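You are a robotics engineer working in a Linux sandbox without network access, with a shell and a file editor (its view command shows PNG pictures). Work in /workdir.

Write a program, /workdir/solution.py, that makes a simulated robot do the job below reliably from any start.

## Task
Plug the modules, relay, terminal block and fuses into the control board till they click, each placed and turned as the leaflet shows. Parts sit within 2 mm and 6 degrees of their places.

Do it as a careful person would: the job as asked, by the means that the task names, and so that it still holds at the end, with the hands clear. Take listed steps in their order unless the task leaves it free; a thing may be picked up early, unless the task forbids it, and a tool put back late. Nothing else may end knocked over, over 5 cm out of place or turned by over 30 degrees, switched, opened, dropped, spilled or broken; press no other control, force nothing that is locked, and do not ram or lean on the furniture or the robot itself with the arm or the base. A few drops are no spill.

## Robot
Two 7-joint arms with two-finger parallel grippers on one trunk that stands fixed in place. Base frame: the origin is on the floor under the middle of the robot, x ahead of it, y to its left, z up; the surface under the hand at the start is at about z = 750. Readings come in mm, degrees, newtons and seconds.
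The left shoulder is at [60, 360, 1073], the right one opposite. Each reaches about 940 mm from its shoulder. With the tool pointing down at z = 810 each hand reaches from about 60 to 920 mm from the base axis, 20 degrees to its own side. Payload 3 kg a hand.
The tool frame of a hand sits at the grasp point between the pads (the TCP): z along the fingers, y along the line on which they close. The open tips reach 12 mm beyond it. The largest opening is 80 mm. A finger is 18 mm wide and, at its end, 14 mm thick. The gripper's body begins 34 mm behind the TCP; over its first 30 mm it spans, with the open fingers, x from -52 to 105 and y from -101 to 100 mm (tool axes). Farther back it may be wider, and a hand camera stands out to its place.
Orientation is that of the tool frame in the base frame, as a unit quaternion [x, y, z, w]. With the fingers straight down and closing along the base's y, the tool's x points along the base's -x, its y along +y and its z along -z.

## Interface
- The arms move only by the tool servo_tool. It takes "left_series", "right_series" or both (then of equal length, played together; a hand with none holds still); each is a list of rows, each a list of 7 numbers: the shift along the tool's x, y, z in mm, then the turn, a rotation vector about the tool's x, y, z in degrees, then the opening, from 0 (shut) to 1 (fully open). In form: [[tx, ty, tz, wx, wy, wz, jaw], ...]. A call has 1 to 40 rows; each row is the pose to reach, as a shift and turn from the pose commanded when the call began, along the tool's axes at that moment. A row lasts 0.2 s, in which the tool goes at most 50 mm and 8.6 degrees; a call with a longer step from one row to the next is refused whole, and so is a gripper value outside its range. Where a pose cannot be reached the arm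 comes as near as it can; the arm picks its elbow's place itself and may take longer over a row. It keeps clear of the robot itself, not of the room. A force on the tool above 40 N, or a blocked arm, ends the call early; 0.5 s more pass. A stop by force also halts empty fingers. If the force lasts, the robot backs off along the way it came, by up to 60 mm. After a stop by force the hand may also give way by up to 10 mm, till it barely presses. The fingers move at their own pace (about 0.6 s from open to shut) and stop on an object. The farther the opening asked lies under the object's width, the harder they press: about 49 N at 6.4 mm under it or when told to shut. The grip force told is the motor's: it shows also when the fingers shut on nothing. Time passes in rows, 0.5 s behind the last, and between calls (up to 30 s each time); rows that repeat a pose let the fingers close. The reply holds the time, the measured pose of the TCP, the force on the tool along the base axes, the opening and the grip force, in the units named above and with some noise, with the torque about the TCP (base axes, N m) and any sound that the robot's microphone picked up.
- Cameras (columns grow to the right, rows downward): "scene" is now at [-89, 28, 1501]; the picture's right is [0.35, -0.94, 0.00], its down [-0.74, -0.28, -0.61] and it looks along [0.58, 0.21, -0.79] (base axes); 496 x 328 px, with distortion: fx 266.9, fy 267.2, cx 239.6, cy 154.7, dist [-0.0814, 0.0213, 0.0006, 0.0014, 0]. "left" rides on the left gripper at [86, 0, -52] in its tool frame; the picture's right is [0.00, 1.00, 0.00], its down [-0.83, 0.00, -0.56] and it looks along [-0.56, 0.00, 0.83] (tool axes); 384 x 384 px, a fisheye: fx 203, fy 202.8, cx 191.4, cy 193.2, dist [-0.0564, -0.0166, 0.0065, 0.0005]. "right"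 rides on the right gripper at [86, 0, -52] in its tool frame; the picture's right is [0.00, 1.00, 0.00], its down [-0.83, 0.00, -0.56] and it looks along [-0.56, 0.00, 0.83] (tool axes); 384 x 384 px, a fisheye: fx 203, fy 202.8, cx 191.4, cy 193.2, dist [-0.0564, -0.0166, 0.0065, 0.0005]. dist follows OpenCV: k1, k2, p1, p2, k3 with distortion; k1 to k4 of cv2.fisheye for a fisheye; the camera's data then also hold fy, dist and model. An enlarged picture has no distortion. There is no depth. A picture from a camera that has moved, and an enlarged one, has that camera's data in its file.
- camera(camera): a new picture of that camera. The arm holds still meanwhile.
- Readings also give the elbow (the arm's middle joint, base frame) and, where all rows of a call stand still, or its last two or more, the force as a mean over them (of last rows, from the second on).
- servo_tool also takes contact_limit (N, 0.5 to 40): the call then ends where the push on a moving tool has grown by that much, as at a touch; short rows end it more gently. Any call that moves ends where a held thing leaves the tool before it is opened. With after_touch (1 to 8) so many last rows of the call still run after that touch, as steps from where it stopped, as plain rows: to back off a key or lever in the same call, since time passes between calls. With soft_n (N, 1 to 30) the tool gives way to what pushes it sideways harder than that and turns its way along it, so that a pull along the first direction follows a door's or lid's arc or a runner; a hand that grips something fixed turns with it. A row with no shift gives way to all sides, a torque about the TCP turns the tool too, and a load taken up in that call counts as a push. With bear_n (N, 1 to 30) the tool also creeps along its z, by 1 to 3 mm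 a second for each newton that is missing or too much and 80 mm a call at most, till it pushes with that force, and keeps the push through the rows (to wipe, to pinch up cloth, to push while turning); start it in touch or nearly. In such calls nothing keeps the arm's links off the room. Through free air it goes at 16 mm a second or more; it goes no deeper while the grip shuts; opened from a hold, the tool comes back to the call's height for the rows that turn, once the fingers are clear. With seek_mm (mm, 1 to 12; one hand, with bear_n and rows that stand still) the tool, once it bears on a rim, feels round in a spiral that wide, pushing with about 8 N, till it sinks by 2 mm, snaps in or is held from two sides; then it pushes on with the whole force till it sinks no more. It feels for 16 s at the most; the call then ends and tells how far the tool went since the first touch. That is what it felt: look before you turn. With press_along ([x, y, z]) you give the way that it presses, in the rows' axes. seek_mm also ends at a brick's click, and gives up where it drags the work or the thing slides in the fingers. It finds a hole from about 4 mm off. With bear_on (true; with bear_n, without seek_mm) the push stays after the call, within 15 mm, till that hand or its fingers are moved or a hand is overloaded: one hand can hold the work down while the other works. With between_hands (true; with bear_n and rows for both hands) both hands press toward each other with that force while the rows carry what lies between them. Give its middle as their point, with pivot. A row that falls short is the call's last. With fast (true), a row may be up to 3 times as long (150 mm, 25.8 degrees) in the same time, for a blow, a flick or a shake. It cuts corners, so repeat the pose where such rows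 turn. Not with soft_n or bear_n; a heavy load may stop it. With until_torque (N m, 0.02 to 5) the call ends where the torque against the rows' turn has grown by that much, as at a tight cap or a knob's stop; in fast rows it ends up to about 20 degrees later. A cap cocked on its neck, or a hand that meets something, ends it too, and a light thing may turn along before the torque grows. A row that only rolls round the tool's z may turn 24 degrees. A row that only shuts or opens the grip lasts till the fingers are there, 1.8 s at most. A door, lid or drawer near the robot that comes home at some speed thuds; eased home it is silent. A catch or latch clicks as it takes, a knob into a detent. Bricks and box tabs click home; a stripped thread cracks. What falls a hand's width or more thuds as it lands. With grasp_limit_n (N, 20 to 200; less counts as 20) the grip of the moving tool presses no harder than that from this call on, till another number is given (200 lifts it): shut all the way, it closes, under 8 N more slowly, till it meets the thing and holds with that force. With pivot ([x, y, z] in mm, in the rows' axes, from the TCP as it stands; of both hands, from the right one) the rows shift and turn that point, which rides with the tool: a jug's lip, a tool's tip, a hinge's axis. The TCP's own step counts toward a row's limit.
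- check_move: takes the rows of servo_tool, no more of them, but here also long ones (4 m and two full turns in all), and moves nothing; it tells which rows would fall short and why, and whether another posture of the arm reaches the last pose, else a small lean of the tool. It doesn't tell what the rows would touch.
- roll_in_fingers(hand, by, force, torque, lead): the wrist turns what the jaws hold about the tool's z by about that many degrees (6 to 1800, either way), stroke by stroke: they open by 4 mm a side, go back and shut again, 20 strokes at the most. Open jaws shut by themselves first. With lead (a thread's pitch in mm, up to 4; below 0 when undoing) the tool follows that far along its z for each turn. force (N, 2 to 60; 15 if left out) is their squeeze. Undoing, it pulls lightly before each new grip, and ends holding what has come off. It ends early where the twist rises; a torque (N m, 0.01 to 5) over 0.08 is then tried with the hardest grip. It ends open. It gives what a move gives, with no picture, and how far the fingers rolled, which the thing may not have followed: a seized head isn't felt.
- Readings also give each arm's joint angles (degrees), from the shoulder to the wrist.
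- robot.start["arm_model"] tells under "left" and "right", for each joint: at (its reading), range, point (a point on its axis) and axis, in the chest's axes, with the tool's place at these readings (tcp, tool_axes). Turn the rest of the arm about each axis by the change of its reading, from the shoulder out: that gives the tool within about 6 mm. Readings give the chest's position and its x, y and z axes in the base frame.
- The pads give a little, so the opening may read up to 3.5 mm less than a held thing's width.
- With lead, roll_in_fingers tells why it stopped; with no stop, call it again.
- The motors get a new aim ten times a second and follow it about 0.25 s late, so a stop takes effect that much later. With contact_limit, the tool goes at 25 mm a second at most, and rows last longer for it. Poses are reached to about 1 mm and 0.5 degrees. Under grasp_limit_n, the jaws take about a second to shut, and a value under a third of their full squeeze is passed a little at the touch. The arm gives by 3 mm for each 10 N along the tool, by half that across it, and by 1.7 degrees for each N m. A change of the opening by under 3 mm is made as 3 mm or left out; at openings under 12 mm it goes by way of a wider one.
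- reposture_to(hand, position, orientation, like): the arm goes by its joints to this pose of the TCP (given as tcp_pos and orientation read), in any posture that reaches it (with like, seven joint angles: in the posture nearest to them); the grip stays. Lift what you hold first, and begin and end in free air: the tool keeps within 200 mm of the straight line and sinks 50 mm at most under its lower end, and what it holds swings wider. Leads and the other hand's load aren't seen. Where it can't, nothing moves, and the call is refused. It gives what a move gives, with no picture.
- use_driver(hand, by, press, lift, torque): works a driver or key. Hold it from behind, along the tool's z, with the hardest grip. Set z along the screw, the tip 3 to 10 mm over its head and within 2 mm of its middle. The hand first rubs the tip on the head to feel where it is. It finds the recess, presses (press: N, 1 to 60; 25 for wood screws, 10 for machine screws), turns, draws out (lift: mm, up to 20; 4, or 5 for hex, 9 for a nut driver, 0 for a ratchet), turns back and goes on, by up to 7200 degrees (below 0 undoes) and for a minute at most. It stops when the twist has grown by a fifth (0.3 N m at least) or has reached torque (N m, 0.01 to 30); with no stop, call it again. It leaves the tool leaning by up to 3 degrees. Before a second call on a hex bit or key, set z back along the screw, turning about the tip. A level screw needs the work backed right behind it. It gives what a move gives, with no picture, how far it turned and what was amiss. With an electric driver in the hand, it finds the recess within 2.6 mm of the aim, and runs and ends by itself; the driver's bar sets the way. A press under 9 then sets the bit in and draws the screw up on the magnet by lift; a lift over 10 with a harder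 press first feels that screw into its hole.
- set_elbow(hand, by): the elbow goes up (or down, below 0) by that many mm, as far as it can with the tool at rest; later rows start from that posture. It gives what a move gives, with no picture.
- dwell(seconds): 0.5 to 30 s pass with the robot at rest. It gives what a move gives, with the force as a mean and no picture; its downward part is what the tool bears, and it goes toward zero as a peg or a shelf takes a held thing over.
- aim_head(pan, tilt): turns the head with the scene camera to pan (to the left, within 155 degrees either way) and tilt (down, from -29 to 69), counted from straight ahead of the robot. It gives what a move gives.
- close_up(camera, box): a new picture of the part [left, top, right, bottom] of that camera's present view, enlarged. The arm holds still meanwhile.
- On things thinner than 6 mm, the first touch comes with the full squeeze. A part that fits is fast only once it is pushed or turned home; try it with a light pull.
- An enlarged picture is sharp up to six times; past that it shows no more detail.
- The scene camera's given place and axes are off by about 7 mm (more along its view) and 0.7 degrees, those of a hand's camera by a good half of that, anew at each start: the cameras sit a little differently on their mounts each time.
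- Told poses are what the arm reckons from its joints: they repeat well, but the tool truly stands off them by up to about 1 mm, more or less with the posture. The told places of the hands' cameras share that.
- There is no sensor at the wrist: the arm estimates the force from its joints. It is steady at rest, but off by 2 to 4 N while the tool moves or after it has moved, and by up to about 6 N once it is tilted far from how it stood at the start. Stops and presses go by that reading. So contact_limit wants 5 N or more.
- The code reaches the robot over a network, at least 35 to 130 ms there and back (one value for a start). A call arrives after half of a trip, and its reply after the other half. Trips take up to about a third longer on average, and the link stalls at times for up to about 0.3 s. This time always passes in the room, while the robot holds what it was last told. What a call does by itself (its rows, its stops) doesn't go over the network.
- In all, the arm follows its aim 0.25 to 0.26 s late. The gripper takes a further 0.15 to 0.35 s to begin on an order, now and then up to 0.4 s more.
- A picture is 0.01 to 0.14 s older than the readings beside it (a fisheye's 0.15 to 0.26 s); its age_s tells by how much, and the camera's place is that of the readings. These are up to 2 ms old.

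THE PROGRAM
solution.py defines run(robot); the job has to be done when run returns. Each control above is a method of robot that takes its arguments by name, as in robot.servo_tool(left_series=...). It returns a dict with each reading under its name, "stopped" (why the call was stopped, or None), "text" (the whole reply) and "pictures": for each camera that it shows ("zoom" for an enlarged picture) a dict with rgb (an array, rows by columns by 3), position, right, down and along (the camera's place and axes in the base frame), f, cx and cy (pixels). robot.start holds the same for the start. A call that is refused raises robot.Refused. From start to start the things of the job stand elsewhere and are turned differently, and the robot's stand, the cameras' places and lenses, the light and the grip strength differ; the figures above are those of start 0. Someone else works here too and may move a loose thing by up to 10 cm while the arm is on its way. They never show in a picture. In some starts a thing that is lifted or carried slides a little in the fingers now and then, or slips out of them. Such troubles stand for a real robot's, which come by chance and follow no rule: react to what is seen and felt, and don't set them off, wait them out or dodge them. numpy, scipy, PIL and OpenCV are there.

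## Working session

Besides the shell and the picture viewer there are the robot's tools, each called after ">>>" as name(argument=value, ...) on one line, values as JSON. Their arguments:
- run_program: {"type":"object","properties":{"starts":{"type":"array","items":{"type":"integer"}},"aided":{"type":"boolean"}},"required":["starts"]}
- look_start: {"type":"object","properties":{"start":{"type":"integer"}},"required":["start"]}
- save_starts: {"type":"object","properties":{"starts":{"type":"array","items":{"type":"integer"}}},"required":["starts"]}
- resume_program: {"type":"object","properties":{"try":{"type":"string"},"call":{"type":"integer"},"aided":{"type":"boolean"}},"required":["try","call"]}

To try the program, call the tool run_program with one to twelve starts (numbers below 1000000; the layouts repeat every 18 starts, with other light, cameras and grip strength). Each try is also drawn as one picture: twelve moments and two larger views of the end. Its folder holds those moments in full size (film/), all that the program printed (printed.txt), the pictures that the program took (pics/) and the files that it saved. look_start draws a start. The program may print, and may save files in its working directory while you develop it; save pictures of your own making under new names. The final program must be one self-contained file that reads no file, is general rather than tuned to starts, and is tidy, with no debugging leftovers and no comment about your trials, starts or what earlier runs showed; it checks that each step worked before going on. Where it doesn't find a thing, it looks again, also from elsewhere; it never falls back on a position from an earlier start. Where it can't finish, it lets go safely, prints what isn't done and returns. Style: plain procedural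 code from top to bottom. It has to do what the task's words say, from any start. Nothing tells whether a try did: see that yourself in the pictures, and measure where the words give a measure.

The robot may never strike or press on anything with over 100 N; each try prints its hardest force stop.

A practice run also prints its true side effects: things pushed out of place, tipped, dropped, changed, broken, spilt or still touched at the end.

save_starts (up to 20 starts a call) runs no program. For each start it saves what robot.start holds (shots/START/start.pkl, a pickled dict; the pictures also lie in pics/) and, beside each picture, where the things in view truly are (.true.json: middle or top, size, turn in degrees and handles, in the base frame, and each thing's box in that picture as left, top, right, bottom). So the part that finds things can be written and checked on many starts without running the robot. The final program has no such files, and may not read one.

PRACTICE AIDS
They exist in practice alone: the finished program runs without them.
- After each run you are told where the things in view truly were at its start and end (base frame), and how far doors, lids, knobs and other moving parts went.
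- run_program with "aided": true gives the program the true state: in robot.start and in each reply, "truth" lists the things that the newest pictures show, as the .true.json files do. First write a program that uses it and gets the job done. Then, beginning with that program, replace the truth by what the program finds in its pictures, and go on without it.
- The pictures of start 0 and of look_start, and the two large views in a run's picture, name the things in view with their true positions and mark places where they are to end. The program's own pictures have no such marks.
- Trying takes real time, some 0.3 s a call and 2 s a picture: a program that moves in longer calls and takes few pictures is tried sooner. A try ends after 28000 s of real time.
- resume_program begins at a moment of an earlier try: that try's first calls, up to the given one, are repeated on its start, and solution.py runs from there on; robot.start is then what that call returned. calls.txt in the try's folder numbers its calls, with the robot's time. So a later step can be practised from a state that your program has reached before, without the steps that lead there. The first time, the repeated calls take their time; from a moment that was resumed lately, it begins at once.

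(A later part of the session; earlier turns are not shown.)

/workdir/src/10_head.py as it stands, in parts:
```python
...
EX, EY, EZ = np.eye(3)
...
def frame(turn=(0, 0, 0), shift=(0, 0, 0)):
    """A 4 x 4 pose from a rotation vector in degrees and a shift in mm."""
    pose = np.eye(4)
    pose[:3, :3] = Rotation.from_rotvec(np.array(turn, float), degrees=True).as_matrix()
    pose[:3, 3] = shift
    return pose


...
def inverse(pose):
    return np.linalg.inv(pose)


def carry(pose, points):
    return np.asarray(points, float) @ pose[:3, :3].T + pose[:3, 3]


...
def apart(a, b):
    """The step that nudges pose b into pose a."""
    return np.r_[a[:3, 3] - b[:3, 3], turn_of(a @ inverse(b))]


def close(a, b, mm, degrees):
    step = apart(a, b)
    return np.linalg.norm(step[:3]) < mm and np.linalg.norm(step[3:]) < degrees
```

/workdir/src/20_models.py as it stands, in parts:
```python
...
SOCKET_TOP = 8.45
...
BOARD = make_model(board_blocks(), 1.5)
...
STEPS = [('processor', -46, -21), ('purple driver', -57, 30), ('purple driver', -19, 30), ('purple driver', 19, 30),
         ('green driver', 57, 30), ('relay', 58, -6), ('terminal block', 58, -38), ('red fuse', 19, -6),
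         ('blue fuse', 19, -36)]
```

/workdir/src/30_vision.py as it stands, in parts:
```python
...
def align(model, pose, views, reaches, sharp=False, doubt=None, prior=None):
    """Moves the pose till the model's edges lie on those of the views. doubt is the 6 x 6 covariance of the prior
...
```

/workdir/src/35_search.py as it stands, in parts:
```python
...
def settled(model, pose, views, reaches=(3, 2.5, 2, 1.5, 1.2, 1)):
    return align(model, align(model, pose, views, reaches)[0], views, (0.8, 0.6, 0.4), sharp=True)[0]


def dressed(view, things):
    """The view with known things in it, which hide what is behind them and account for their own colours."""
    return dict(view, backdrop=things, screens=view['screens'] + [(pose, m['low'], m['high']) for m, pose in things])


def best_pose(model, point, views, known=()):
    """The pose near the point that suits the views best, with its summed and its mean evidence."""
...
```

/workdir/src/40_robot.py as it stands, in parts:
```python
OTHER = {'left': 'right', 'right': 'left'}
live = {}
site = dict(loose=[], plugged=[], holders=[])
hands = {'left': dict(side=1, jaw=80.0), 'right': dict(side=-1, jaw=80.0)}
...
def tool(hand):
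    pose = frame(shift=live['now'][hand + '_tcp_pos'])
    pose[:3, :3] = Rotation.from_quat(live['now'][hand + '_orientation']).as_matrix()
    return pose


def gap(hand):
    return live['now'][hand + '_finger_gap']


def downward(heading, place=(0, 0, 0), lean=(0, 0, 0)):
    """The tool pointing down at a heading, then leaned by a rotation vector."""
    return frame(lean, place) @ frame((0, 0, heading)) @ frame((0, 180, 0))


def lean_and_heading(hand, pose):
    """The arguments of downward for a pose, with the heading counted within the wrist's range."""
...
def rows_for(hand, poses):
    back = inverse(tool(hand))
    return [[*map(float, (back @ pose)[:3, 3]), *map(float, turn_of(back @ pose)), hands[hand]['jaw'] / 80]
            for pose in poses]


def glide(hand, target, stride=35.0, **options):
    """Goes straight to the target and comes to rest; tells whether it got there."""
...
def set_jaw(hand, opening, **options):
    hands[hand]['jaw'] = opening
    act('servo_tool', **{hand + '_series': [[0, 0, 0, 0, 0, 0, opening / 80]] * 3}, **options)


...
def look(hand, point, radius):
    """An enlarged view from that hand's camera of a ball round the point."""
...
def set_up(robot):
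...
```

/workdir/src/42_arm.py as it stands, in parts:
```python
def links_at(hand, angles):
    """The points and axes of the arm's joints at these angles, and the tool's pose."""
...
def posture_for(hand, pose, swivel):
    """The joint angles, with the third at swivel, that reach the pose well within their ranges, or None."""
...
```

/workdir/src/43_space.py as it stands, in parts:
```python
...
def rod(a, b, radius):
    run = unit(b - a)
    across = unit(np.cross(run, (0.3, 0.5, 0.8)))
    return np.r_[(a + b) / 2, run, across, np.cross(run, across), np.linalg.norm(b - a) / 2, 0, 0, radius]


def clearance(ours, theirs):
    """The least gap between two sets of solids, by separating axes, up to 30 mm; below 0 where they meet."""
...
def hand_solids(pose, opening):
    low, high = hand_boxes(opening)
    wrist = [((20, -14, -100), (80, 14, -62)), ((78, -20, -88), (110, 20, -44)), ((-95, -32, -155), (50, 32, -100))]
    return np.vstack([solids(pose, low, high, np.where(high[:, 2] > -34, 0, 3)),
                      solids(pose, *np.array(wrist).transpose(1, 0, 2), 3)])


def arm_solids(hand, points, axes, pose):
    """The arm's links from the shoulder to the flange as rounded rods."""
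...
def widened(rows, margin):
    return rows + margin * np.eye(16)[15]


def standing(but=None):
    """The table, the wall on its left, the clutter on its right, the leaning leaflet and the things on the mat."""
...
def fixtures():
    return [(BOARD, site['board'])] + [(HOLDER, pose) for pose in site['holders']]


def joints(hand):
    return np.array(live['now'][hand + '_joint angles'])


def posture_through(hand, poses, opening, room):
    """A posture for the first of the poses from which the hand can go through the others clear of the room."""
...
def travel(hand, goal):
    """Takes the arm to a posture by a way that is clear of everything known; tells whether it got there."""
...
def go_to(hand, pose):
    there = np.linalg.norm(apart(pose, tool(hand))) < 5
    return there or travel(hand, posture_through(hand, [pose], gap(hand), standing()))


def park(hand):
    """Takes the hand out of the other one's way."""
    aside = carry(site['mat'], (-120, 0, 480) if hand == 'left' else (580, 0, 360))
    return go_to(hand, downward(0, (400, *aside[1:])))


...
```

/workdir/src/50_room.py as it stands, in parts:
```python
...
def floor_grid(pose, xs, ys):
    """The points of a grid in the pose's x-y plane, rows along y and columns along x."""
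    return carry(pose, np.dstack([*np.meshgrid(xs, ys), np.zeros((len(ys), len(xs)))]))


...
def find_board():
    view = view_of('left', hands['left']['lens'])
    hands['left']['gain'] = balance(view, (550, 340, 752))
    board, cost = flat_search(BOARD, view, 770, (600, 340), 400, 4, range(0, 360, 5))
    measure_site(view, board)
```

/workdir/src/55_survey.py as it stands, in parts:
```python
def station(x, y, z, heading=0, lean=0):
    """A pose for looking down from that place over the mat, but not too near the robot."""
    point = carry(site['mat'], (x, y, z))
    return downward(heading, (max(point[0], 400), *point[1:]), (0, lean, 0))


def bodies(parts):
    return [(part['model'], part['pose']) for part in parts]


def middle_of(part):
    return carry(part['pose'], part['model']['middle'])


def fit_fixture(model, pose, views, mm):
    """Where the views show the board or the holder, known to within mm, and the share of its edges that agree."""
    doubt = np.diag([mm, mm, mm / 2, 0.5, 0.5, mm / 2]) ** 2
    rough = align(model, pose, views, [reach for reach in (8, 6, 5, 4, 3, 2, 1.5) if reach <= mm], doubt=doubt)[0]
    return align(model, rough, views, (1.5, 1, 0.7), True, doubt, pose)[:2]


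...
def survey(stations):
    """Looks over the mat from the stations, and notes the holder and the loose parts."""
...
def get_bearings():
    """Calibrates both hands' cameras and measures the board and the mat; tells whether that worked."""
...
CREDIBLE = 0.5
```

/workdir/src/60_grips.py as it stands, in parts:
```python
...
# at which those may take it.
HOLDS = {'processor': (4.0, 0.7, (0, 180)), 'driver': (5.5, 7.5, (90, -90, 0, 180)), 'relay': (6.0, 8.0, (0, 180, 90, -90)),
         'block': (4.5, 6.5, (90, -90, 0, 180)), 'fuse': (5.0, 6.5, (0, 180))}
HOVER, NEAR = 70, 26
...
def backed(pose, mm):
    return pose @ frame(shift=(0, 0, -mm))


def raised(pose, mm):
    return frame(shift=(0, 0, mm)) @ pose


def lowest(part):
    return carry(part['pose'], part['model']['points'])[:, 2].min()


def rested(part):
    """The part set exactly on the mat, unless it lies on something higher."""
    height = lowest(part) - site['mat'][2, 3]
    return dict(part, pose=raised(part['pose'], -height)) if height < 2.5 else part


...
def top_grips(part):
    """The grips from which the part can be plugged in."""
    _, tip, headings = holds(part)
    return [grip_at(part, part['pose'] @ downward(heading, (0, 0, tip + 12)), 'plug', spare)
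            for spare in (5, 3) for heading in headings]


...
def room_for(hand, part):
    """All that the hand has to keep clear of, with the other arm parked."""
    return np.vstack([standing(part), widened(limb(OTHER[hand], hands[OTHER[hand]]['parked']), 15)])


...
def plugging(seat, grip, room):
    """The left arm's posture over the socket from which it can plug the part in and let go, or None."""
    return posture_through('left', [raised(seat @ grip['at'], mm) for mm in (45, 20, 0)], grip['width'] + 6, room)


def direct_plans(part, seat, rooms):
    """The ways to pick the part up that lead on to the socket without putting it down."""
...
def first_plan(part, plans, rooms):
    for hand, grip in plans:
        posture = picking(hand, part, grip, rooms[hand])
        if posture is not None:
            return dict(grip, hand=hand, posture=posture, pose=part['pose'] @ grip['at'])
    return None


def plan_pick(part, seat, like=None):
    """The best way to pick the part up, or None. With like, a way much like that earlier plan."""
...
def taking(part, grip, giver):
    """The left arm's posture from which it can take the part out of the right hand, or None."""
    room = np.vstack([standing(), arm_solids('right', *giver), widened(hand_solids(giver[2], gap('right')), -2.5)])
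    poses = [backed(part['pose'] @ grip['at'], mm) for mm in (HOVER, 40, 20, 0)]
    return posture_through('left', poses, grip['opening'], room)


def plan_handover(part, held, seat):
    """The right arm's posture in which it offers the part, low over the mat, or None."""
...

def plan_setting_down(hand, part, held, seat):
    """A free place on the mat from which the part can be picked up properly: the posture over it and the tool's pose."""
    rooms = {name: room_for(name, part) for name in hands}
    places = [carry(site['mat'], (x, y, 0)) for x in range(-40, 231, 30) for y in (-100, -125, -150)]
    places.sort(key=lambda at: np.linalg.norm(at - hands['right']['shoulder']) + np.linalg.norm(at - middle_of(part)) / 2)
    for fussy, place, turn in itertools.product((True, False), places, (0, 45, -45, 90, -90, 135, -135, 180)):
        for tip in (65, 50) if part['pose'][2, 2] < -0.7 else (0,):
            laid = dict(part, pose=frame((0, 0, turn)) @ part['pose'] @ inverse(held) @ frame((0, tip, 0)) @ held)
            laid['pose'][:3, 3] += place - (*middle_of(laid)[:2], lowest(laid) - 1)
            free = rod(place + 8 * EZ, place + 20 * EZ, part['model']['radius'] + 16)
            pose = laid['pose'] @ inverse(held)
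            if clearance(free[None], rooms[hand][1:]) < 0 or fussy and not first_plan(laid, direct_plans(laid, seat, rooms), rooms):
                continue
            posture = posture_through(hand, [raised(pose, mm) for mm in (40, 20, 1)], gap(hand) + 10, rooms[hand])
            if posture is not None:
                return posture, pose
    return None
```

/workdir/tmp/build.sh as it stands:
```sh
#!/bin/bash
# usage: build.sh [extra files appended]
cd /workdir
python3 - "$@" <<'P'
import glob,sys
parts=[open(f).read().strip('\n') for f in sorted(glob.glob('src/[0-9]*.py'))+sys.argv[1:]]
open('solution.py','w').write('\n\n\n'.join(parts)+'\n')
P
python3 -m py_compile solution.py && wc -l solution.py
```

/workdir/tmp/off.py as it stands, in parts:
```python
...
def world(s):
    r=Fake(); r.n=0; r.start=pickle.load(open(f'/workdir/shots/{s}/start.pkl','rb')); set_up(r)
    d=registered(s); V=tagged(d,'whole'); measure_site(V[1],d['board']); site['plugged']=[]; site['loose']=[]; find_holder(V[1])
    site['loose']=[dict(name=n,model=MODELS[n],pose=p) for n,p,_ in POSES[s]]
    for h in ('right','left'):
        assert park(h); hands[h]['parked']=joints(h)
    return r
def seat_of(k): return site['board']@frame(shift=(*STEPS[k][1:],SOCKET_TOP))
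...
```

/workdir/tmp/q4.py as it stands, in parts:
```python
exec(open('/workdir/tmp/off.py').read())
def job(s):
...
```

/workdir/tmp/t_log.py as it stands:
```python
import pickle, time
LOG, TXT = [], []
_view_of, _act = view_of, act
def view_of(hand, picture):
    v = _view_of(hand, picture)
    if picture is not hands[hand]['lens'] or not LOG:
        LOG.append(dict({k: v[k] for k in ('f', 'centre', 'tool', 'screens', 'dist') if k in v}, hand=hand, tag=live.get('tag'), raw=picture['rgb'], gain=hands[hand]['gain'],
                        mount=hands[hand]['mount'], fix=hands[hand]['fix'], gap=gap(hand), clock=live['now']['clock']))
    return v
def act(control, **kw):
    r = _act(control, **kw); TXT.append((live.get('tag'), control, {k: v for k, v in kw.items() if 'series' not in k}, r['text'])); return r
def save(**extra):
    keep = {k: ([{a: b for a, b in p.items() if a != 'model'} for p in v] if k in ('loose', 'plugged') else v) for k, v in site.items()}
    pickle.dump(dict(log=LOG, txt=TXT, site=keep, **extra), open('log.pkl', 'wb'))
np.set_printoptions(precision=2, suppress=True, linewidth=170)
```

```bash
cd /workdir && cat > tmp/q9.py <<'E'
exec(open('/workdir/tmp/off.py').read())
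world(15); part=[p for p in site['loose'] if p['name']=='processor'][0]; room=room_for('left',part)
def rep(hand,pose,opening):
    H=hand_solids(pose,opening)
    w=min((round(float(clearance(H[i:i+1],room[j:j+1])),1),i,j) for i in range(len(H)) for j in range(len(room))); A=[]
    for sw in(0,-40,40):
        a=posture_for(hand,pose,sw)
        if a is None: A.append(None); continue
        S=arm_solids(hand,*links_at(hand,a)); A.append((a.round().tolist(),min((round(clearance(S[i:i+1],room[j:j+1])),i,j) for i in range(len(S)) for j in range(len(room)))))
    print(lean_and_heading(hand,pose).round(),pose[:3,3].round(),w,A)
for g in top_grips(part)[:2]:
    for mm in(0,70): rep('left',backed(rested(part)['pose']@g['at'],mm),g['opening'])
    for mm in(0,45): rep('left',raised(seat_of(0)@g['at'],mm),g['width']+6)
print(len(room))
E
python3 tmp/q9.py
```

```text
[-0. -2.  0. 78.] [321. 205. 771.] (5.5, 5, 0) [None, None, None]
[-0. -2.  0. 78.] [319. 205. 841.] (30.0, 0, 0) [None, None, None]
[  0.   0.   0. -90.] [426. 476. 790.] (0.9, 2, 4) [([-18.0, 13.0, 0.0, 158.0, 0.0, 9.0, -108.0], (30, 0, 0)), ([33.0, 19.0, -40.0, 154.0, 49.0, 16.0, -143.0], (30, 0, 0)), ([-68.0, 19.0, 40.0, 154.0, -49.0, 16.0, -72.0], (30, 0, 0))]
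[  0.   0.   0. -90.] [426. 476. 835.] (30.0, 0, 0) [([-18.0, 3.0, 0.0, 159.0, -0.0, 18.0, -108.0], (30, 0, 0)), ([25.0, 5.0, -40.0, 159.0, 10.0, 18.0, -115.0], (30, 0, 0)), ([-60.0, 5.0, 40.0, 159.0, -10.0, 18.0, -101.0], (30, 0, 0))]
[  -0.   -2.    0. -102.] [321. 205. 771.] (5.5, 2, 0) [None, ([59.0, 26.0, -40.0, 149.0, -117.0, -18.0, 38.0], (30, 0, 0)), ([-28.0, 20.0, 40.0, 161.0, -84.0, 13.0, -9.0], (30, 0, 0))]
[  -0.   -2.    0. -102.] [319. 205. 841.] (30.0, 0, 0) [None, None, None]
[ 0.  0.  0. 90.] [426. 476. 790.] (0.9, 2, 5) [([-18.0, 13.0, 0.0, 158.0, 0.0, 9.0, 72.0], (30, 0, 0)), ([33.0, 19.0, -40.0, 154.0, 49.0, 16.0, 37.0], (30, 0, 0)), ([-68.0, 19.0, 40.0, 154.0, -49.0, 16.0, 108.0], (30, 0, 0))]
[ 0.  0.  0. 90.] [426. 476. 835.] (30.0, 0, 0) [([-18.0, 3.0, 0.0, 159.0, -0.0, 18.0, 72.0], (30, 0, 0)), ([25.0, 5.0, -40.0, 159.0, 10.0, 18.0, 65.0], (30, 0, 0)), ([-60.0, 5.0, 40.0, 159.0, -10.0, 18.0, 79.0], (30, 0, 0))]
59
```

```bash
cd /workdir && python3 - <<'E'
p='/workdir/src/60_grips.py'
s=open(p).read()
s=s[:s.index('def plan_setting_down')]+'''def free_places(part, room):
    """The places on the mat with room for the part, those that suit both arms first."""
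    places = floor_grid(site['mat'], np.arange(-200, 231, 20.0), np.arange(-145, 100, 20.0)).reshape(-1, 3)
    left, right = (np.linalg.norm((places - hands[hand]['shoulder'])[:, :2], axis=1) for hand in ('left', 'right'))
    cost = np.linalg.norm(places - carry(site['mat'], (130, -120, 0)), axis=1)
    cost += 2 * np.maximum(right - 720, 0) + 3 * np.maximum(370 - left, 0) * (part['pose'][2, 2] > 0.7)
    size = part['model']['radius'] + 14
    return [at for at in places[cost.argsort()] if clearance(rod(at + 5 * EZ, at + 20 * EZ, size)[None], room[1:]) > 0][:25]


def plan_setting_down(hand, part, held, seat):
    """A place from which the part can be picked up properly: the posture over it and the tool's pose there, or None."""
    rooms = {name: room_for(name, part) for name in hands}
    tips = (65, 50) if part['pose'][2, 2] < -0.7 else (0,)
    ways = itertools.product((True, False), tips, free_places(part, rooms[hand]), (0, 45, -45, 90, -90, 135, -135, 180))
    for fussy, tip, place, turn in ways:
        laid = dict(part, pose=frame((0, 0, turn)) @ part['pose'] @ inverse(held) @ frame((0, tip, 0)) @ held)
        laid['pose'][:3, 3] += place - (*middle_of(laid)[:2], lowest(laid))
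        if fussy and not first_plan(laid, itertools.islice(direct_plans(laid, seat, rooms), 2), rooms):
            continue
        pose = laid['pose'] @ inverse(held)
        posture = posture_through(hand, [raised(pose, mm) for mm in (45, 20, 4)], gap(hand) + 10, rooms[hand])
        if posture is not None:
            return posture, pose
    return None
'''
open(p,'w').write(s)
E
cat > src/70_work.py <<'E'
def say(*words):
    pass


def view_part(hand, part):
    """An enlarged view of the part, with the things round it marked as known."""
    near = [other for other in site['loose'] + site['plugged']
            if other is not part and np.linalg.norm(middle_of(other) - middle_of(part)) < 90]
    return dressed(look(hand, middle_of(part), part['model']['radius'] + 10), fixtures() + bodies(near))


def locate(part, views):
    """Sets the part's pose by the views; tells whether they show it at all."""
    pose, _, mean = best_pose(part['model'], middle_of(part), views, [part['pose']])
    say('locate', len(views), apart(pose, part['pose']), round(mean, 2))
    if mean > CREDIBLE:
        part['pose'] = pose
    return mean > CREDIBLE


def holding(hand, grip):
    """Whether the fingers stand as far apart as the grip should make them."""
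    return gap(hand) > 2 and (grip['use'] == 'move' or abs(gap(hand) + 1.2 - grip['width']) < 3)


def back_off(hand, mm):
    glide(hand, backed(tool(hand), mm))


def clear_away(hand):
    """Parks the hand, first drawing it back if it is down among things."""
    for _ in range(3):
        if park(hand):
            return True
        glide(hand, raised(backed(tool(hand), 25), 15), contact_limit=15)
    return False


def approach(part, seat):
    """Brings a hand close over the part, looking and planning anew on the way; gives the plan, or None."""
    plan, views = plan_pick(part, seat), []
    for _ in range(7):
        if plan is None:
            return None
        hand = plan['hand']
        say('plan', hand, plan['use'], lean_and_heading(hand, plan['pose']), round(plan['width'], 1))
        if len(views) > 1 and close(backed(plan['pose'], NEAR), tool(hand), 10, 12):
            return plan
        if views and close(backed(plan['pose'], HOVER), tool(hand), 20, 18):
            hands[hand]['jaw'] = plan['opening']
            glide(hand, backed(plan['pose'], NEAR), contact_limit=10)
        elif clear_away(OTHER[hand]) and travel(hand, plan['posture']):
            set_jaw(hand, plan['opening'])
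            views = []
        else:
            clear_away(hand)
            return None
        views.append(view_part(hand, part))
        if not locate(part, views):
            back_off(hand, HOVER - NEAR)
            return None
        plan = plan_pick(part, seat, plan) or plan_pick(part, seat)
        if len(views) > 1 and (plan is None or not close(backed(plan['pose'], NEAR), tool(hand), 10, 12)):
            back_off(hand, HOVER - NEAR)
            views = []
    return None


def close_on(hand, pose, grip):
    """Slides the open fingers round the part and shuts them; draws back and tells so if they do not hold it."""
    if abs(hands[hand]['jaw'] - grip['opening']) > 1.5:
        set_jaw(hand, grip['opening'])
    glide(hand, backed(pose, 20), contact_limit=10)
    glide(hand, pose, contact_limit=8)
    say('down', apart(tool(hand), pose), live['now']['stopped'] and 'stop', force(hand))
    if close(tool(hand), pose, 3.5, 3):
        set_jaw(hand, 0)
        say('gap', gap(hand), round(grip['width'], 1), force(hand))
        if holding(hand, grip):
            return True
        set_jaw(hand, grip['opening'])
    back_off(hand, 50)
    return False


def force(hand):
    return np.array(live['now'].get(hand + '_mean force', live['now'][hand + '_wrist_force']))


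def set_down(hand, part, held, seat):
    """Lays the part on a free place of the mat and lets go."""
    part['pose'] = tool(hand) @ held
    plan = plan_setting_down(hand, part, held, seat)
    if plan is not None and travel(hand, plan[0]) and gap(hand) > 2:
        glide(hand, raised(plan[1], 12))
        glide(hand, raised(plan[1], -1), contact_limit=6)
    elif gap(hand) > 2:
        glide(hand, raised(tool(hand), site['mat'][2, 3] - tool(hand)[2, 3]), contact_limit=6)
    if gap(hand) > 2:
        site['loose'].append(dict(part, pose=tool(hand) @ held))
    say('set down', carry(inverse(site['mat']), tool(hand)[:3, 3]), gap(hand))
    set_jaw(hand, gap(hand) + 12)
    back_off(hand, 50)


def hand_over(part, held, seat):
    """Passes the part from the right hand to the left; gives the left's grip, or None."""
    if not travel('right', plan_handover(part, held, seat)):
        return None
    part['pose'], views = tool('right') @ held, []
    for _ in range(6):
        giver = links_at('right', joints('right'))
        giver = (*giver[:2], tool('right'))
        grips = [grip for grip in top_grips(part) if plugging(seat, grip, standing()) is not None]
        grips.sort(key=lambda grip: not close(part['pose'] @ grip['at'], tool('left'), 90, 30))
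        grip, posture = next(((grip, posture) for grip in grips for posture in [taking(part, grip, giver)]
                              if posture is not None), (None, None))
        if grip is None or gap('right') < 2:
            say('no taking', gap('right'))
            break
        pose = part['pose'] @ grip['at']
        if len(views) > 1 and close(backed(pose, NEAR), tool('left'), 10, 12):
            if close_on('left', pose, grip):
                part['pose'] = part['pose']
                set_jaw('right', gap('right') + 12)
                back_off('right', 60)
                return grip
            views = []
        if views and close(backed(pose, HOVER), tool('left'), 20, 18):
            glide('left', backed(pose, NEAR), contact_limit=10)
        else:
            if len(views) > 1:
                back_off('left', HOVER - NEAR)
            if not travel('left', posture):
                say('no way')
                break
            set_jaw('left', grip['opening'])
            views = []
        views.append(view_part('left', part))
        locate(part, views)
    clear_away('left')
    return None


def in_hand(part, held, view):
    """Where the view shows the part to be in the left hand, given that it lies flat between the pads."""
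    model, pose = part['model'], view['tool'] @ held
    axes = np.kron(np.eye(2), view['tool'][:3, :3])
    doubt = axes @ np.diag([3, 0.4, 3, 0.7, 5, 0.7]) ** 2 @ axes.T
    rough = align(model, pose, [view], (3, 2.5, 2, 1.5, 1.2, 1), doubt=doubt)[0]
    return inverse(view['tool']) @ align(model, rough, [view], (0.8, 0.6, 0.4, 0.3), True, doubt, pose)[0]


def push_home(part, seat, held):
    """Pushes the part down a millimetre at a time till it clicks, or till it stands on a rim; tells whether it clicked."""
    act('servo_tool', left_series=rows_for('left', [tool('left')] * 3))
    rest, pins, clicked, trace = force('left')[2], -part['model']['low'][:, 2].min(), False, []
    for _ in range(26):
        reply = act('servo_tool', left_series=rows_for('left', [raised(tool('left'), -1)] * 3))
        push, height = force('left')[2] - rest, (tool('left') @ held)[2, 3] - seat[2, 3]
        trace.append('%.1f:%.0f%s' % (height, push, '*' if 'heard' in reply else ''))
        clicked = clicked or 'snap' in reply.get('heard', '')
        if reply['stopped'] or push > (12 if clicked or height > pins - 1.2 else 34) or height < -2.5:
            break
    say(*trace, apart(tool('left') @ held, seat)[:2])
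    if not reply['stopped']:
        act('servo_tool', left_series=rows_for('left', [raised(tool('left'), max(push - 3, 0) * 0.33)] * 3))
    return clicked


def plug_in(part, held, grip, place):
    """Plugs the held part into its socket, lets go and draws back; tells whether it clicked."""
    model, board, socket = part['model'], site['board'], frame(shift=(*place, SOCKET_TOP))
    if 'fuse' in part['name'] and plugging(board @ socket, dict(grip, at=inverse(held)), standing()) is None:
        held = held @ frame((0, 0, 180))
    if not travel('left', plugging(board @ socket, dict(grip, at=inverse(held)), widened(standing(), -1.5))):
        say('no way to socket')
        return False
    pins = -model['low'][:, 2].min()
    for offset in (0, 0.8, -0.8, 1.6, -1.6):
        glide('left', raised(board @ socket, pins + 10) @ inverse(held))
        if not holding('left', grip):
            return False
        view = look('left', carry(board @ socket, (0, 0, 10)), 42)
        old = held
        held = in_hand(part, held, dressed(view, []))
        seen, agreed = fit_fixture(BOARD, board, [dressed(view, bodies(site['plugged']) + [(model, view['tool'] @ held)])], 3)
        say('held', apart(held, old), 'board', apart(seen, board), round(agreed, 2))
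        board = seen
        for height in (pins + 4, pins + 1.5):
            glide('left', raised(board @ socket, height) @ inverse(held) @ frame(shift=(offset, 0, 0)))
        say('over', apart(tool('left') @ held, board @ socket))
        if push_home(part, board @ socket, held):
            set_jaw('left', gap('left') + 8)
            glide('left', raised(tool('left'), 32))
            part['pose'] = board @ socket
            view = view_part('left', part)
            say('end', apart(settled(model, part['pose'], [view]), part['pose']))
            glide('left', raised(tool('left'), 25))
            site['plugged'].append(dict(part, pose=site['board'] @ socket))
            return True
    glide('left', raised(tool('left'), 40))
    return False


def advance(part, place):
    """Takes the part one stage on: into its socket if it can be gripped for that, else to a better place."""
    seat = site['board'] @ frame(shift=(*place, SOCKET_TOP))
    plan = approach(part, seat)
    if plan is None or not close_on(plan['hand'], plan['pose'], plan):
        return False
    hand, held = plan['hand'], inverse(tool(plan['hand'])) @ part['pose']
    site['loose'] = [other for other in site['loose'] if other is not part]
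    back_off(hand, 50)
    if plan['use'] == 'give' and holding(hand, plan):
        grip = hand_over(part, held, seat)
        if grip is not None:
            hand, held, plan = 'left', inverse(tool('left')) @ part['pose'], grip
            clear_away('right')
    if plan['use'] == 'plug' and holding(hand, plan) and plug_in(part, held, plan, place):
        return True
    carried = gap(hand) > 2
    set_down(hand, part, held, seat)
    return carried
E
cat > src/90_run.py <<'E'
def run(robot):
    set_up(robot)
    find_board()
    if not get_bearings():
        print('Could not get my bearings.')
        return
    stations = [station(-70, -45, 180), station(120, -45, 180)]
    survey(stations)
    for done, (name, *place) in enumerate(STEPS):
        for _ in range(6):
            live['tag'] = '%d %s' % (done, name)
            say('=====', name, round(live['now']['clock']))
            parts = [part for part in site['loose'] if part['name'] == name]
            parts.sort(key=lambda part: np.linalg.norm(middle_of(part) - hands['right']['shoulder']))
            if not parts or not advance(parts[0], place):
                clear_away('right')
                survey(stations)
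            if len(site['plugged']) > done:
                break
        else:
            print('Not plugged in:', ', '.join(step[0] for step in STEPS[done:]))
            break
    clear_away('right')
    clear_away('left')
E
python3 - <<'E'
p='/workdir/src/43_space.py'
s=open(p).read()
s=s.replace('''    return go_to(hand, downward(0, (400, *aside[1:])))
''','''    parked = go_to(hand, downward(0, (400, *aside[1:])))
    if parked:
        hands[hand]['parked'] = joints(hand)
    return parked
''')
open(p,'w').write(s)
E
cat > tmp/t_say.py <<'E'
SAID=[]
def say(*words):
    SAID.append(' '.join(np.array2string(w,precision=1,suppress_small=True,separator=',').replace(' ','') if isinstance(w,np.ndarray) else str(w) for w in words))
_run=run
def run(robot):
    live['tag']='first'; t=time.process_time()
    try: _run(robot)
    finally:
        open('said.txt','w').write('\n'.join(SAID)+'\n'); save()
    print('plugged',len(site['plugged']),'cpu',round(time.process_time()-t))
E
tmp/build.sh tmp/t_log.py tmp/t_say.py
```

```text
1471 solution.py
```

>>> run_program(starts=[12])

```text
start 12: the program ran to its end; ended at 1815 s after 1356 calls; force stops 1, the hardest at 40 N; side effects: none; picture: runs/017_start12/film.png
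truly, at the start (base frame, mm): purple driver module middle [487.0, 494.0, 759.0], turned 27.0 degrees; purple driver module middle [401.0, 87.0, 759.0], turned 121.0 degrees; purple driver module middle [432.0, 513.0, 759.0], turned 32.0 degrees; green driver module middle [337.0, 135.0, 759.0], turned -56.0 degrees; processor module middle [386.0, 214.0, 760.0], turned 38.0 degrees; red blade fuse middle [452.0, 67.0, 754.0], turned -148.0 degrees; blue blade fuse middle [406.0, 371.0, 754.0], turned 84.0 degrees; orange relay middle [569.0, 165.0, 760.0], turned -175.0 degrees; terminal block middle [404.0, 266.0, 758.0], turned -138.0 degrees; glue bottle cap middle [470.0, -120.0, 901.0], turned -90.0 degrees; parts holder middle [487.0, 140.0, 759.0], turned -90.0 degrees; glue bottle middle [470.0, -120.0, 821.0], turned -90.0 degrees; control board leaflet middle [730.0, 328.0, 885.0], turned -79.0 degrees
truly, at the end (base frame, mm): purple driver module middle [527.0, 311.0, 783.0], turned -90.0 degrees; purple driver module middle [527.0, 387.0, 783.0], turned -90.0 degrees; purple driver module middle [527.0, 349.0, 783.0], turned -90.0 degrees; green driver module middle [527.0, 273.0, 783.0], turned -90.0 degrees; processor module middle [475.0, 377.0, 781.0], turned -90.0 degrees; red blade fuse middle [330.0, 242.0, 754.0], turned 81.0 degrees; blue blade fuse middle [406.0, 371.0, 754.0], turned 84.0 degrees; orange relay middle [491.0, 272.0, 783.0], turned -90.0 degrees; terminal block middle [459.0, 272.0, 781.0], turned -90.0 degrees; glue bottle cap middle [470.0, -120.0, 901.0], turned -90.0 degrees; glue bottle middle [470.0, -120.0, 821.0], turned -90.0 degrees
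Not plugged in: red fuse, blue fuse
plugged 7 cpu 294
```

```bash
cd /workdir
wc runs/017_start12/said.txt; head -c 9000 runs/017_start12/said.txt
```

```text
  403  1906 17899 runs/017_start12/said.txt
===== processor 24
plan left plug [0.5,0.3,0.,37.7] 18.2
locate 1 [0.3,-1.,1.,-1.,0.1,0.1] 1.92
plan left plug [-0.5,0.3,0.,37.8] 18.2
locate 2 [0.2,0.1,-0.4,0.1,0.1,-0.1] 1.84
plan left plug [-0.4,0.4,0.,37.7] 18.2
down [-0.,-0.1,0.3,-0.1,-0.1,0.5] None [1.3,-0.2,-0.9]
gap 17.1 18.2 [1.3,1.4,-1.4]
no way to socket
set down [141.4,-105.2,64.] 0.0
===== processor 88
plan left plug [2.2,-5.,0.,69.5] 18.2
locate 1 [-0.6,-1.6,1.,-0.2,1.2,0.] 1.86
plan left plug [2.,-3.9,0.,69.5] 18.2
locate 2 [-0.,0.,-0.1,0.,0.1,-0.] 1.81
plan left plug [2.,-3.8,0.,69.5] 18.2
down [-0.2,0.,0.1,-0.1,0.2,0.1] None [0.4,0.7,-1.7]
gap 17.1 18.2 [0.4,0.7,-1.8]
held [-1.1,0.1,0.4,0.1,-0.6,0.] board [-0.6,-0.9,0.6,0.,-0.,-0.1] 0.92
over [-0.8,-0.1,7.5,0.2,0.2,0.1]
6.8:0 6.1:2 6.0:3 5.2:5 5.2:6 4.8:9 4.7:11 4.8:14 4.0:15 3.9:17 2.6:15 0.6:13* [-1.1,0.5]
end [-0.6,1.1,1.6,-0.1,0.9,0.2]
===== purple driver 165
plan right give [0.1,-0.3,0.,120.4] 20.3
locate 1 [3.8,-0.2,0.7,0.5,0.4,0.5] 1.6
plan right give [0.6,0.1,0.,121.] 20.3
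locate 2 [0.2,-0.5,0.7,0.2,0.,-0.1] 1.53
plan right give [0.7,0.1,0.,120.9] 20.3
down [-0.3,0.2,-0.4,-0.,0.4,0.] None [-0.6,-0.2,2.5]
gap 19.7 20.3 [-0.3,-0.1,2.8]
locate 1 [-2.4,1.4,1.3,-0.4,0.6,-1.8] 2.19
locate 2 [0.1,-0.1,-0.1,0.4,-0.1,0.1] 2.15
down [0.1,-0.5,0.4,0.2,0.,-0.1] None [-0.2,0.9,3.6]
gap 10.4 11.0 [0.3,1.6,3.6]
held [-0.9,-0.6,1.,-0.1,-0.8,-0.] board [-1.,-0.1,0.3,-0.1,0.2,-0.2] 0.95
over [0.2,0.4,7.6,0.2,0.1,-0.1]
7.3:1 6.8:2 6.4:4 6.0:6 6.0:7 5.6:9 5.5:12 5.5:14 [0.2,0.1]
held [-0.3,-0.,0.2,-0.,-0.5,0.1] board [0.4,-0.,0.4,0.,0.1,-0.] 0.99
over [-0.1,-0.6,8.,-0.1,0.1,0.]
7.1:2 6.6:3 5.8:4 5.6:6 5.4:8 5.1:10 5.1:10 5.0:13 [0.4,-0.]
held [0.2,0.1,-0.3,-0.5,-0.,0.3] board [-0.2,-0.1,-0.,-0.1,0.,0.1] 0.93
over [0.9,0.1,7.5,-0.,-0.2,0.1]
7.4:1 7.0:2 6.2:4 6.2:8 6.2:10 6.2:13 [1.,0.1]
held [-0.1,0.,0.1,0.,0.1,-0.1] board [0.3,0.3,0.,-0.,0.1,0.] 0.92
over [-1.5,0.,7.9,-0.,-0.1,-0.2]
7.5:1 7.1:2 6.1:4 5.9:5 5.7:8 5.7:10 5.7:12 [-1.4,-0.1]
held [-0.,-0.,0.,0.,0.,0.1] board [-0.1,-0.2,-0.,0.1,0.,-0.] 0.98
over [2.1,-0.5,7.5,-0.3,0.3,-0.3]
6.8:-0 6.8:3 6.8:5 6.8:8 6.8:10 6.8:12 [2.8,-0.5]
set down [139.9,-104.2,26.9] 10.4
===== purple driver 292
plan left plug [-1.1,1.7,0.,-0.6] 11.0
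locate 1 [0.5,-0.,-0.3,1.2,-1.6,-0.] 2.29
plan left plug [0.2,0.1,0.,-0.6] 11.0
locate 2 [0.9,-0.1,-1.9,-0.,-0.6,0.2] 2.32
plan left plug [0.1,-0.5,0.,-0.4] 11.0
down [0.6,0.2,0.1,0.1,-0.4,-0.1] None [1.5,1.3,-0.9]
gap 10.4 11.0 [1.2,0.8,-0.8]
held [0.4,-0.,-0.7,0.2,0.3,-0.3] board [-0.5,-0.2,0.7,-0.1,0.2,-0.2] 0.95
over [-0.,0.4,7.8,0.1,-0.,-0.2]
7.0:1 6.6:2 5.9:3 5.7:4 5.5:7 5.5:10 5.4:12 [0.2,0.4]
held [0.1,0.,-0.,-0.1,0.4,-0.] board [0.1,0.,0.2,-0.,0.,-0.] 0.97
over [-1.2,-0.4,8.,-0.1,-0.3,-0.1]
7.2:2 6.6:3 5.7:4 5.5:6 5.3:8 5.3:9 4.9:10 3.9:10 3.7:12 3.3:14 2.8:17 2.8:18 0.2:13* [-0.4,0.3]
end [-0.8,0.1,0.7,0.2,0.5,0.1]
===== purple driver 347
plan left move [10.1,-8.2,0.,50.8] 24.6
locate 1 [-1.3,-1.1,0.2,0.6,0.1,0.8] 2.07
plan left move [10.2,-8.1,0.,51.6] 24.6
locate 2 [-0.6,-0.4,0.8,-0.4,-0.1,-0.3] 1.98
plan left move [10.2,-8.1,0.,51.4] 24.6
down [-2.2,-3.3,14.,-0.,-0.,0.2] stop [1.9,1.5,-2.8]
===== purple driver 371
plan left move [10.1,-8.1,0.,51.3] 24.6
locate 1 [-1.5,0.6,-0.9,0.6,0.1,0.2] 2.07
plan left move [10.2,-8.1,0.,51.5] 24.6
locate 2 [0.,-0.1,0.1,-0.3,-0.4,-0.5] 2.08
plan left move [10.1,-8.2,0.,51.] 24.6
down [-0.5,-0.3,0.4,0.2,0.2,0.2] None [0.,1.4,-2.4]
gap 19.7 24.6 [0.2,1.3,-3.]
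set down [118.2,-126.9,15.1] 19.7
===== purple driver 418
plan right give [0.2,-0.3,0.,-14.] 20.3
locate 1 [5.,-0.7,0.7,-0.7,-0.4,24.8] 2.14
plan right give [-0.3,-0.8,0.,10.8] 20.3
locate 1 [-0.,-0.3,-0.1,0.1,0.3,0.1] 2.12
plan right give [-0.2,-0.5,0.,10.9] 20.3
locate 2 [-0.1,0.1,0.1,-0.3,-0.3,-0.4] 2.1
plan right give [-0.5,-0.8,0.,10.5] 20.3
down [0.,0.1,0.1,-0.2,-0.1,-0.2] None [-1.5,-0.9,2.5]
gap 19.7 20.3 [-1.4,-1.1,2.5]
locate 1 [-2.,-0.5,0.3,-0.4,0.7,-0.7] 2.25
locate 2 [0.4,-0.5,-0.3,1.4,0.6,1.1] 2.09
down [-0.2,-0.4,0.3,-0.1,-0.2,0.1] None [0.8,2.5,2.9]
gap 10.4 11.0 [0.4,2.7,2.5]
held [-0.7,-0.5,0.5,0.3,-0.6,0.2] board [-0.1,0.1,0.6,0.1,0.4,-0.1] 0.96
over [0.3,0.,7.5,-0.1,-0.2,0.1]
7.3:2 6.4:3 6.4:5 6.3:7 6.3:10 6.3:12 [0.2,0.2]
held [-0.5,-0.,0.4,0.1,-0.4,0.] board [-0.2,-0.,0.1,0.,0.,-0.1] 0.95
over [-0.5,0.1,7.4,0.1,-0.,0.3]
6.9:2 6.3:3 5.7:4 5.5:5 5.0:7 4.5:10 4.5:10 4.5:13 4.5:15 4.5:18 4.3:20 4.3:24 0.2:15* [0.1,0.]
end [0.4,0.2,0.8,0.2,-2.7,0.3]
===== purple driver 512
plan left move [0.,0.,0.,36.6] 22.2
locate 1 [-1.2,0.4,-0.2,0.4,0.,0.1] 2.25
plan left move [0.,0.,0.,26.7] 20.3
locate 2 [0.5,0.2,-0.9,0.3,0.6,0.3] 2.14
plan left move [0.,0.,0.,27.] 20.5
down [1.,-0.9,1.1,-0.,0.,0.2] None [2.4,1.,0.]
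gap 19.7 20.5 [2.8,1.3,-1.1]
set down [121.8,-125.1,15.9] 19.7
===== purple driver 539
plan right give [0.6,0.2,0.,27.1] 20.3
locate 1 [1.7,-0.7,-1.3,-0.5,-0.8,0.6] 2.15
plan right give [0.,-0.6,0.,27.7] 20.3
locate 2 [1.4,0.9,-2.3,-0.7,1.,-0.4] 2.14
plan right give [-0.7,0.4,0.,27.3] 20.3
down [0.5,-0.4,0.8,0.2,0.2,-0.] None [-2.5,-1.5,4.1]
gap 19.7 20.3 [-3.,-0.4,3.7]
locate 1 [-2.9,-2.4,1.3,2.6,0.7,-2.2] 2.44
locate 2 [1.1,-1.4,-0.9,-0.,-0.6,1.1] 2.3
down [-0.2,-0.2,-0.7,0.2,-0.,0.1] None [1.8,-0.3,1.9]
gap 10.4 11.0 [1.6,-0.7,3.]
no way to socket
set down [138.5,-105.1,70.4] 0.0
===== purple driver 598
plan right give [0.,-0.4,0.,90.7] 20.3
locate 1 [2.5,0.4,0.8,0.4,0.1,-0.2] 1.97
plan right give [0.4,-0.3,0.,90.5] 20.3
locate 2 [-0.1,-0.5,0.7,0.3,0.1,-0.1] 1.81
plan right give [10.7,-0.2,0.,90.4] 20.3
down [-0.1,-1.4,4.4,0.,0.1,-0.1] stop [-1.8,-0.2,1.9]
===== purple driver 643
plan right give [0.4,-0.5,0.,90.7] 20.3
locate 1 [2.2,0.5,0.9,0.3,0.3,0.] 1.91
plan right give [0.7,-0.2,0.,90.7] 20.3
locate 2 [-0.1,0.2,-0.2,-0.,-1.,-0.7] 1.8
plan right give [0.7,-1.3,0.,89.9] 20.3
down [-0.1,0.1,4.5,0.,0.2,0.2] stop [0.4,0.7,1.1]
===== purple driver 688
plan right give [0.5,-0.5,0.,90.6] 20.3
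locate 1 [2.,0.4,1.,0.2,0.4,0.3] 1.82
plan right give [0.7,-0.2,0.,90.8] 20.3
locate 2 [0.,0.1,-0.2,-0.,-0.,-0.2] 1.91
plan right give [0.7,-0.2,0.,90.6] 20.3
down [-0.1,0.6,0.1,-0.2,0.2,0.] None [-3.,-1.5,5.]
gap 19.4 20.3 [-1.4,0.1,1.9]
locate 1 [-2.5,-0.2,1.2,-0.5,-0.6,0.] 2.19
locate 2 [0.2,-0.6,-0.4,0.3,0.9,-0.9] 2.18
down [0.1,0.2,-0.1,-0.1,0.3,-0.1] None [-0.1,-0.4,3.7]
gap 10.4 11.0 [-0.1,-0.5,3.5]
held [-0.8,0.1,0.4,0.1,-1.4,0.1] board [-0.9,-0.2,0.7,0.1,0.3,-0.] 0.97
over [0.6,0.3,8.,0.2,0.1,0.6]
7.8:-0 7.4:2 6.9:4 6.7:6 6.5:8 6.2:10 5.7:12 5.5:12 [0.6,0.2]
held [0.1,0.1,0.9,-0.3,1.,-0.] board [0.9,0.2,0.1,0.1,0.1,-0.] 0.95
over [-0.3,0.,7.8,-0.1,-0.2,-0.1]
7.3:1 6.3:4 6.1:5 5.8:7 5.7:8 5.5:10 5.3:12 [-0.,0.]
held [-0.2,-0.,0.1,-0.1,-0.7,-0.1] board [0.1,-0.,0.1,0.,0.,-0.] 0.97
over [0.4,0.1,7.3,0.1,0.1,0.]
7.0:1 6.5:3 6.3:4 6.1:7 6.1:10 6.1:10 6.1:12 [1.,0.1]
held [0.,0.,-0.,0.,-0.1,0.] board [0.1,0.,-0.2,0.,0.,0.] 0.95
over [-1.1,0.3,7.8,-0.,-0.1,-0.]
7.2:2 6.7:4 6.4:4 5.7:6 5.6:6 5.5:8 5.5:11 5.2:13 [-1.3,0.3]
held [0.1,-0.,-0.1,0.1,0.4,-0.1] board [-0.3,-0.2,0.,-0.,0.,-0.] 0.97
over [2.1,0.,7.7,-0.2,0.1,0.1]
6.6:-0 6.5:2 6.5:4 6.5:7 6.5:9 6.5:12 6.5:14 [2.7,-0.4]
set down [140.3,-104.6,27.3] 10.4
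===== purple driver 832
plan left plug [0.1,1.,0.,-0.4] 11.0
locate 1 [0.5,0.3,-0.7,0.1,-0.6,0.] 2.32
plan left plug [0.2,0.4,0.,-0.4] 11.0
locate 2 [0.1,0.,-0.2,-0.1,-0.1,-0.] 2.36
plan left plug [0.1,0.3,0.,-0.4] 11.0
down [-0.8,-0.,-0.2,-0.,-0.1,0.1] None [1.1,1.6,-2.4]
gap 10.4 11.0 [1.2,1.5,-2.3]
held [-0.1,-0.1,0.3,-0.,-0.3,0.] board [-0.1,-0.2,0.7,0.2,0.2,-0.1] 0.95
over [-0.3,0.5,7.4,0.1,0.4,0.1]
7.0:1 6.3:3 6.1:5 5.6:6 5.6:7 5.5:9 5.2:12 4.7:14 4.6:14 4.6:17 4.5:20 4.5:22 4.5:25 4.4:27 4.4:30 -0.1:21* [0.2,0.5]
end [-0.,0.4,1.,0.1,-0.,0.1]
===== green driver 876
plan right give [-0.7,0.2,0.,-57.6] 20.3
locate 1 [2.5,0.3,1.1,0.,-0.4,1.] 1.87
plan right give [-0.7,-0.2,0.,-56.7] 20.3
locate 2 [0.3,-0.6,-1.,0.,0.2,-0.4] 1.92
plan right give [-0.7,0.,0.,-57.1] 20.3
down [-0.7,0.5,0.2,-0.2,0.2,-0.1] None [-2.,0.,1.5]
gap 19.7 20.3 [-1.9,-0.2,1.7]
locate 1 [-1.9,-0.9,0.8,0.3,0.5,-0.4] 1.72
locate 2 [0.4,-0.5,-0.4,-0.2,-0.7,0.7] 1.76
down [-0.4,-0.3,0.6,0.1,-0.1,0.2] None [0.5,0.1,2.7]
gap 10.4 11.0 [0.3,0.2,2.7]
held [-1.1,-0.6,1.4,-0.1,-0.2,0.1] board [0.2,-0.1,0.,0.3,0.2,-0.] 0.95
over [-0.2,0.2,8.2,0.2,0.2,-0.1]
7.7:2 6.8:2 6.6:3 6.2:5 5.8:7 5.8:7 5.8:11 5.8:13 [0.2,0.3]
held [0.1,-0.,-0.,-0.1,0.1,0.1] board [0.2,0.4,0.8,0.,-0.1,0.] 0.95
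over [-0.8,0.,7.8,-0.2,0.1,0.2]
7.4:1 6.1:2 5.8:4 5.7:5 5.4:8 5.0:9 4.9:12 [-0.3,-0.1]
held [-0.1,-0.,0.,0.,-0.,0.] board [0.2,-0.,0.1,0.,-0.1,0.] 0.95
over [1.,-0.3,7.6,-0.4,-0.,0.1]
6.5:0 6.3:3 6.3:6 6.3:8 6.3:11 6.3:13 [1.1,-0.4]
held [-0.1,0.,0.1,0.,-0.2,0.] board [-0.2,0.1,-0.1,0.,-0.,0.] 0.96
over [-1.4,0.1,7.4,0.1,-0.,0.1]
6.9:1 6.1:3 5.7:4 5.6:5 5.6:7 5.6:9 5.1:10 4.2:11 3.9:12 3.5:14 3.5:15 3.0:17 0.6:14* [-0.2,-0.]
end [-0.7,-0.,1.3,0.2,0.8,0.3]
===== relay 993
plan right give [10.2,0.8,0.,94.8] 19.0
locate 1 [2.8,0.8,0.6,-1.,-0.2,0.3] 2.25
plan right give [9.2,0.7,0.,95.1] 19.0
locate 2 
```

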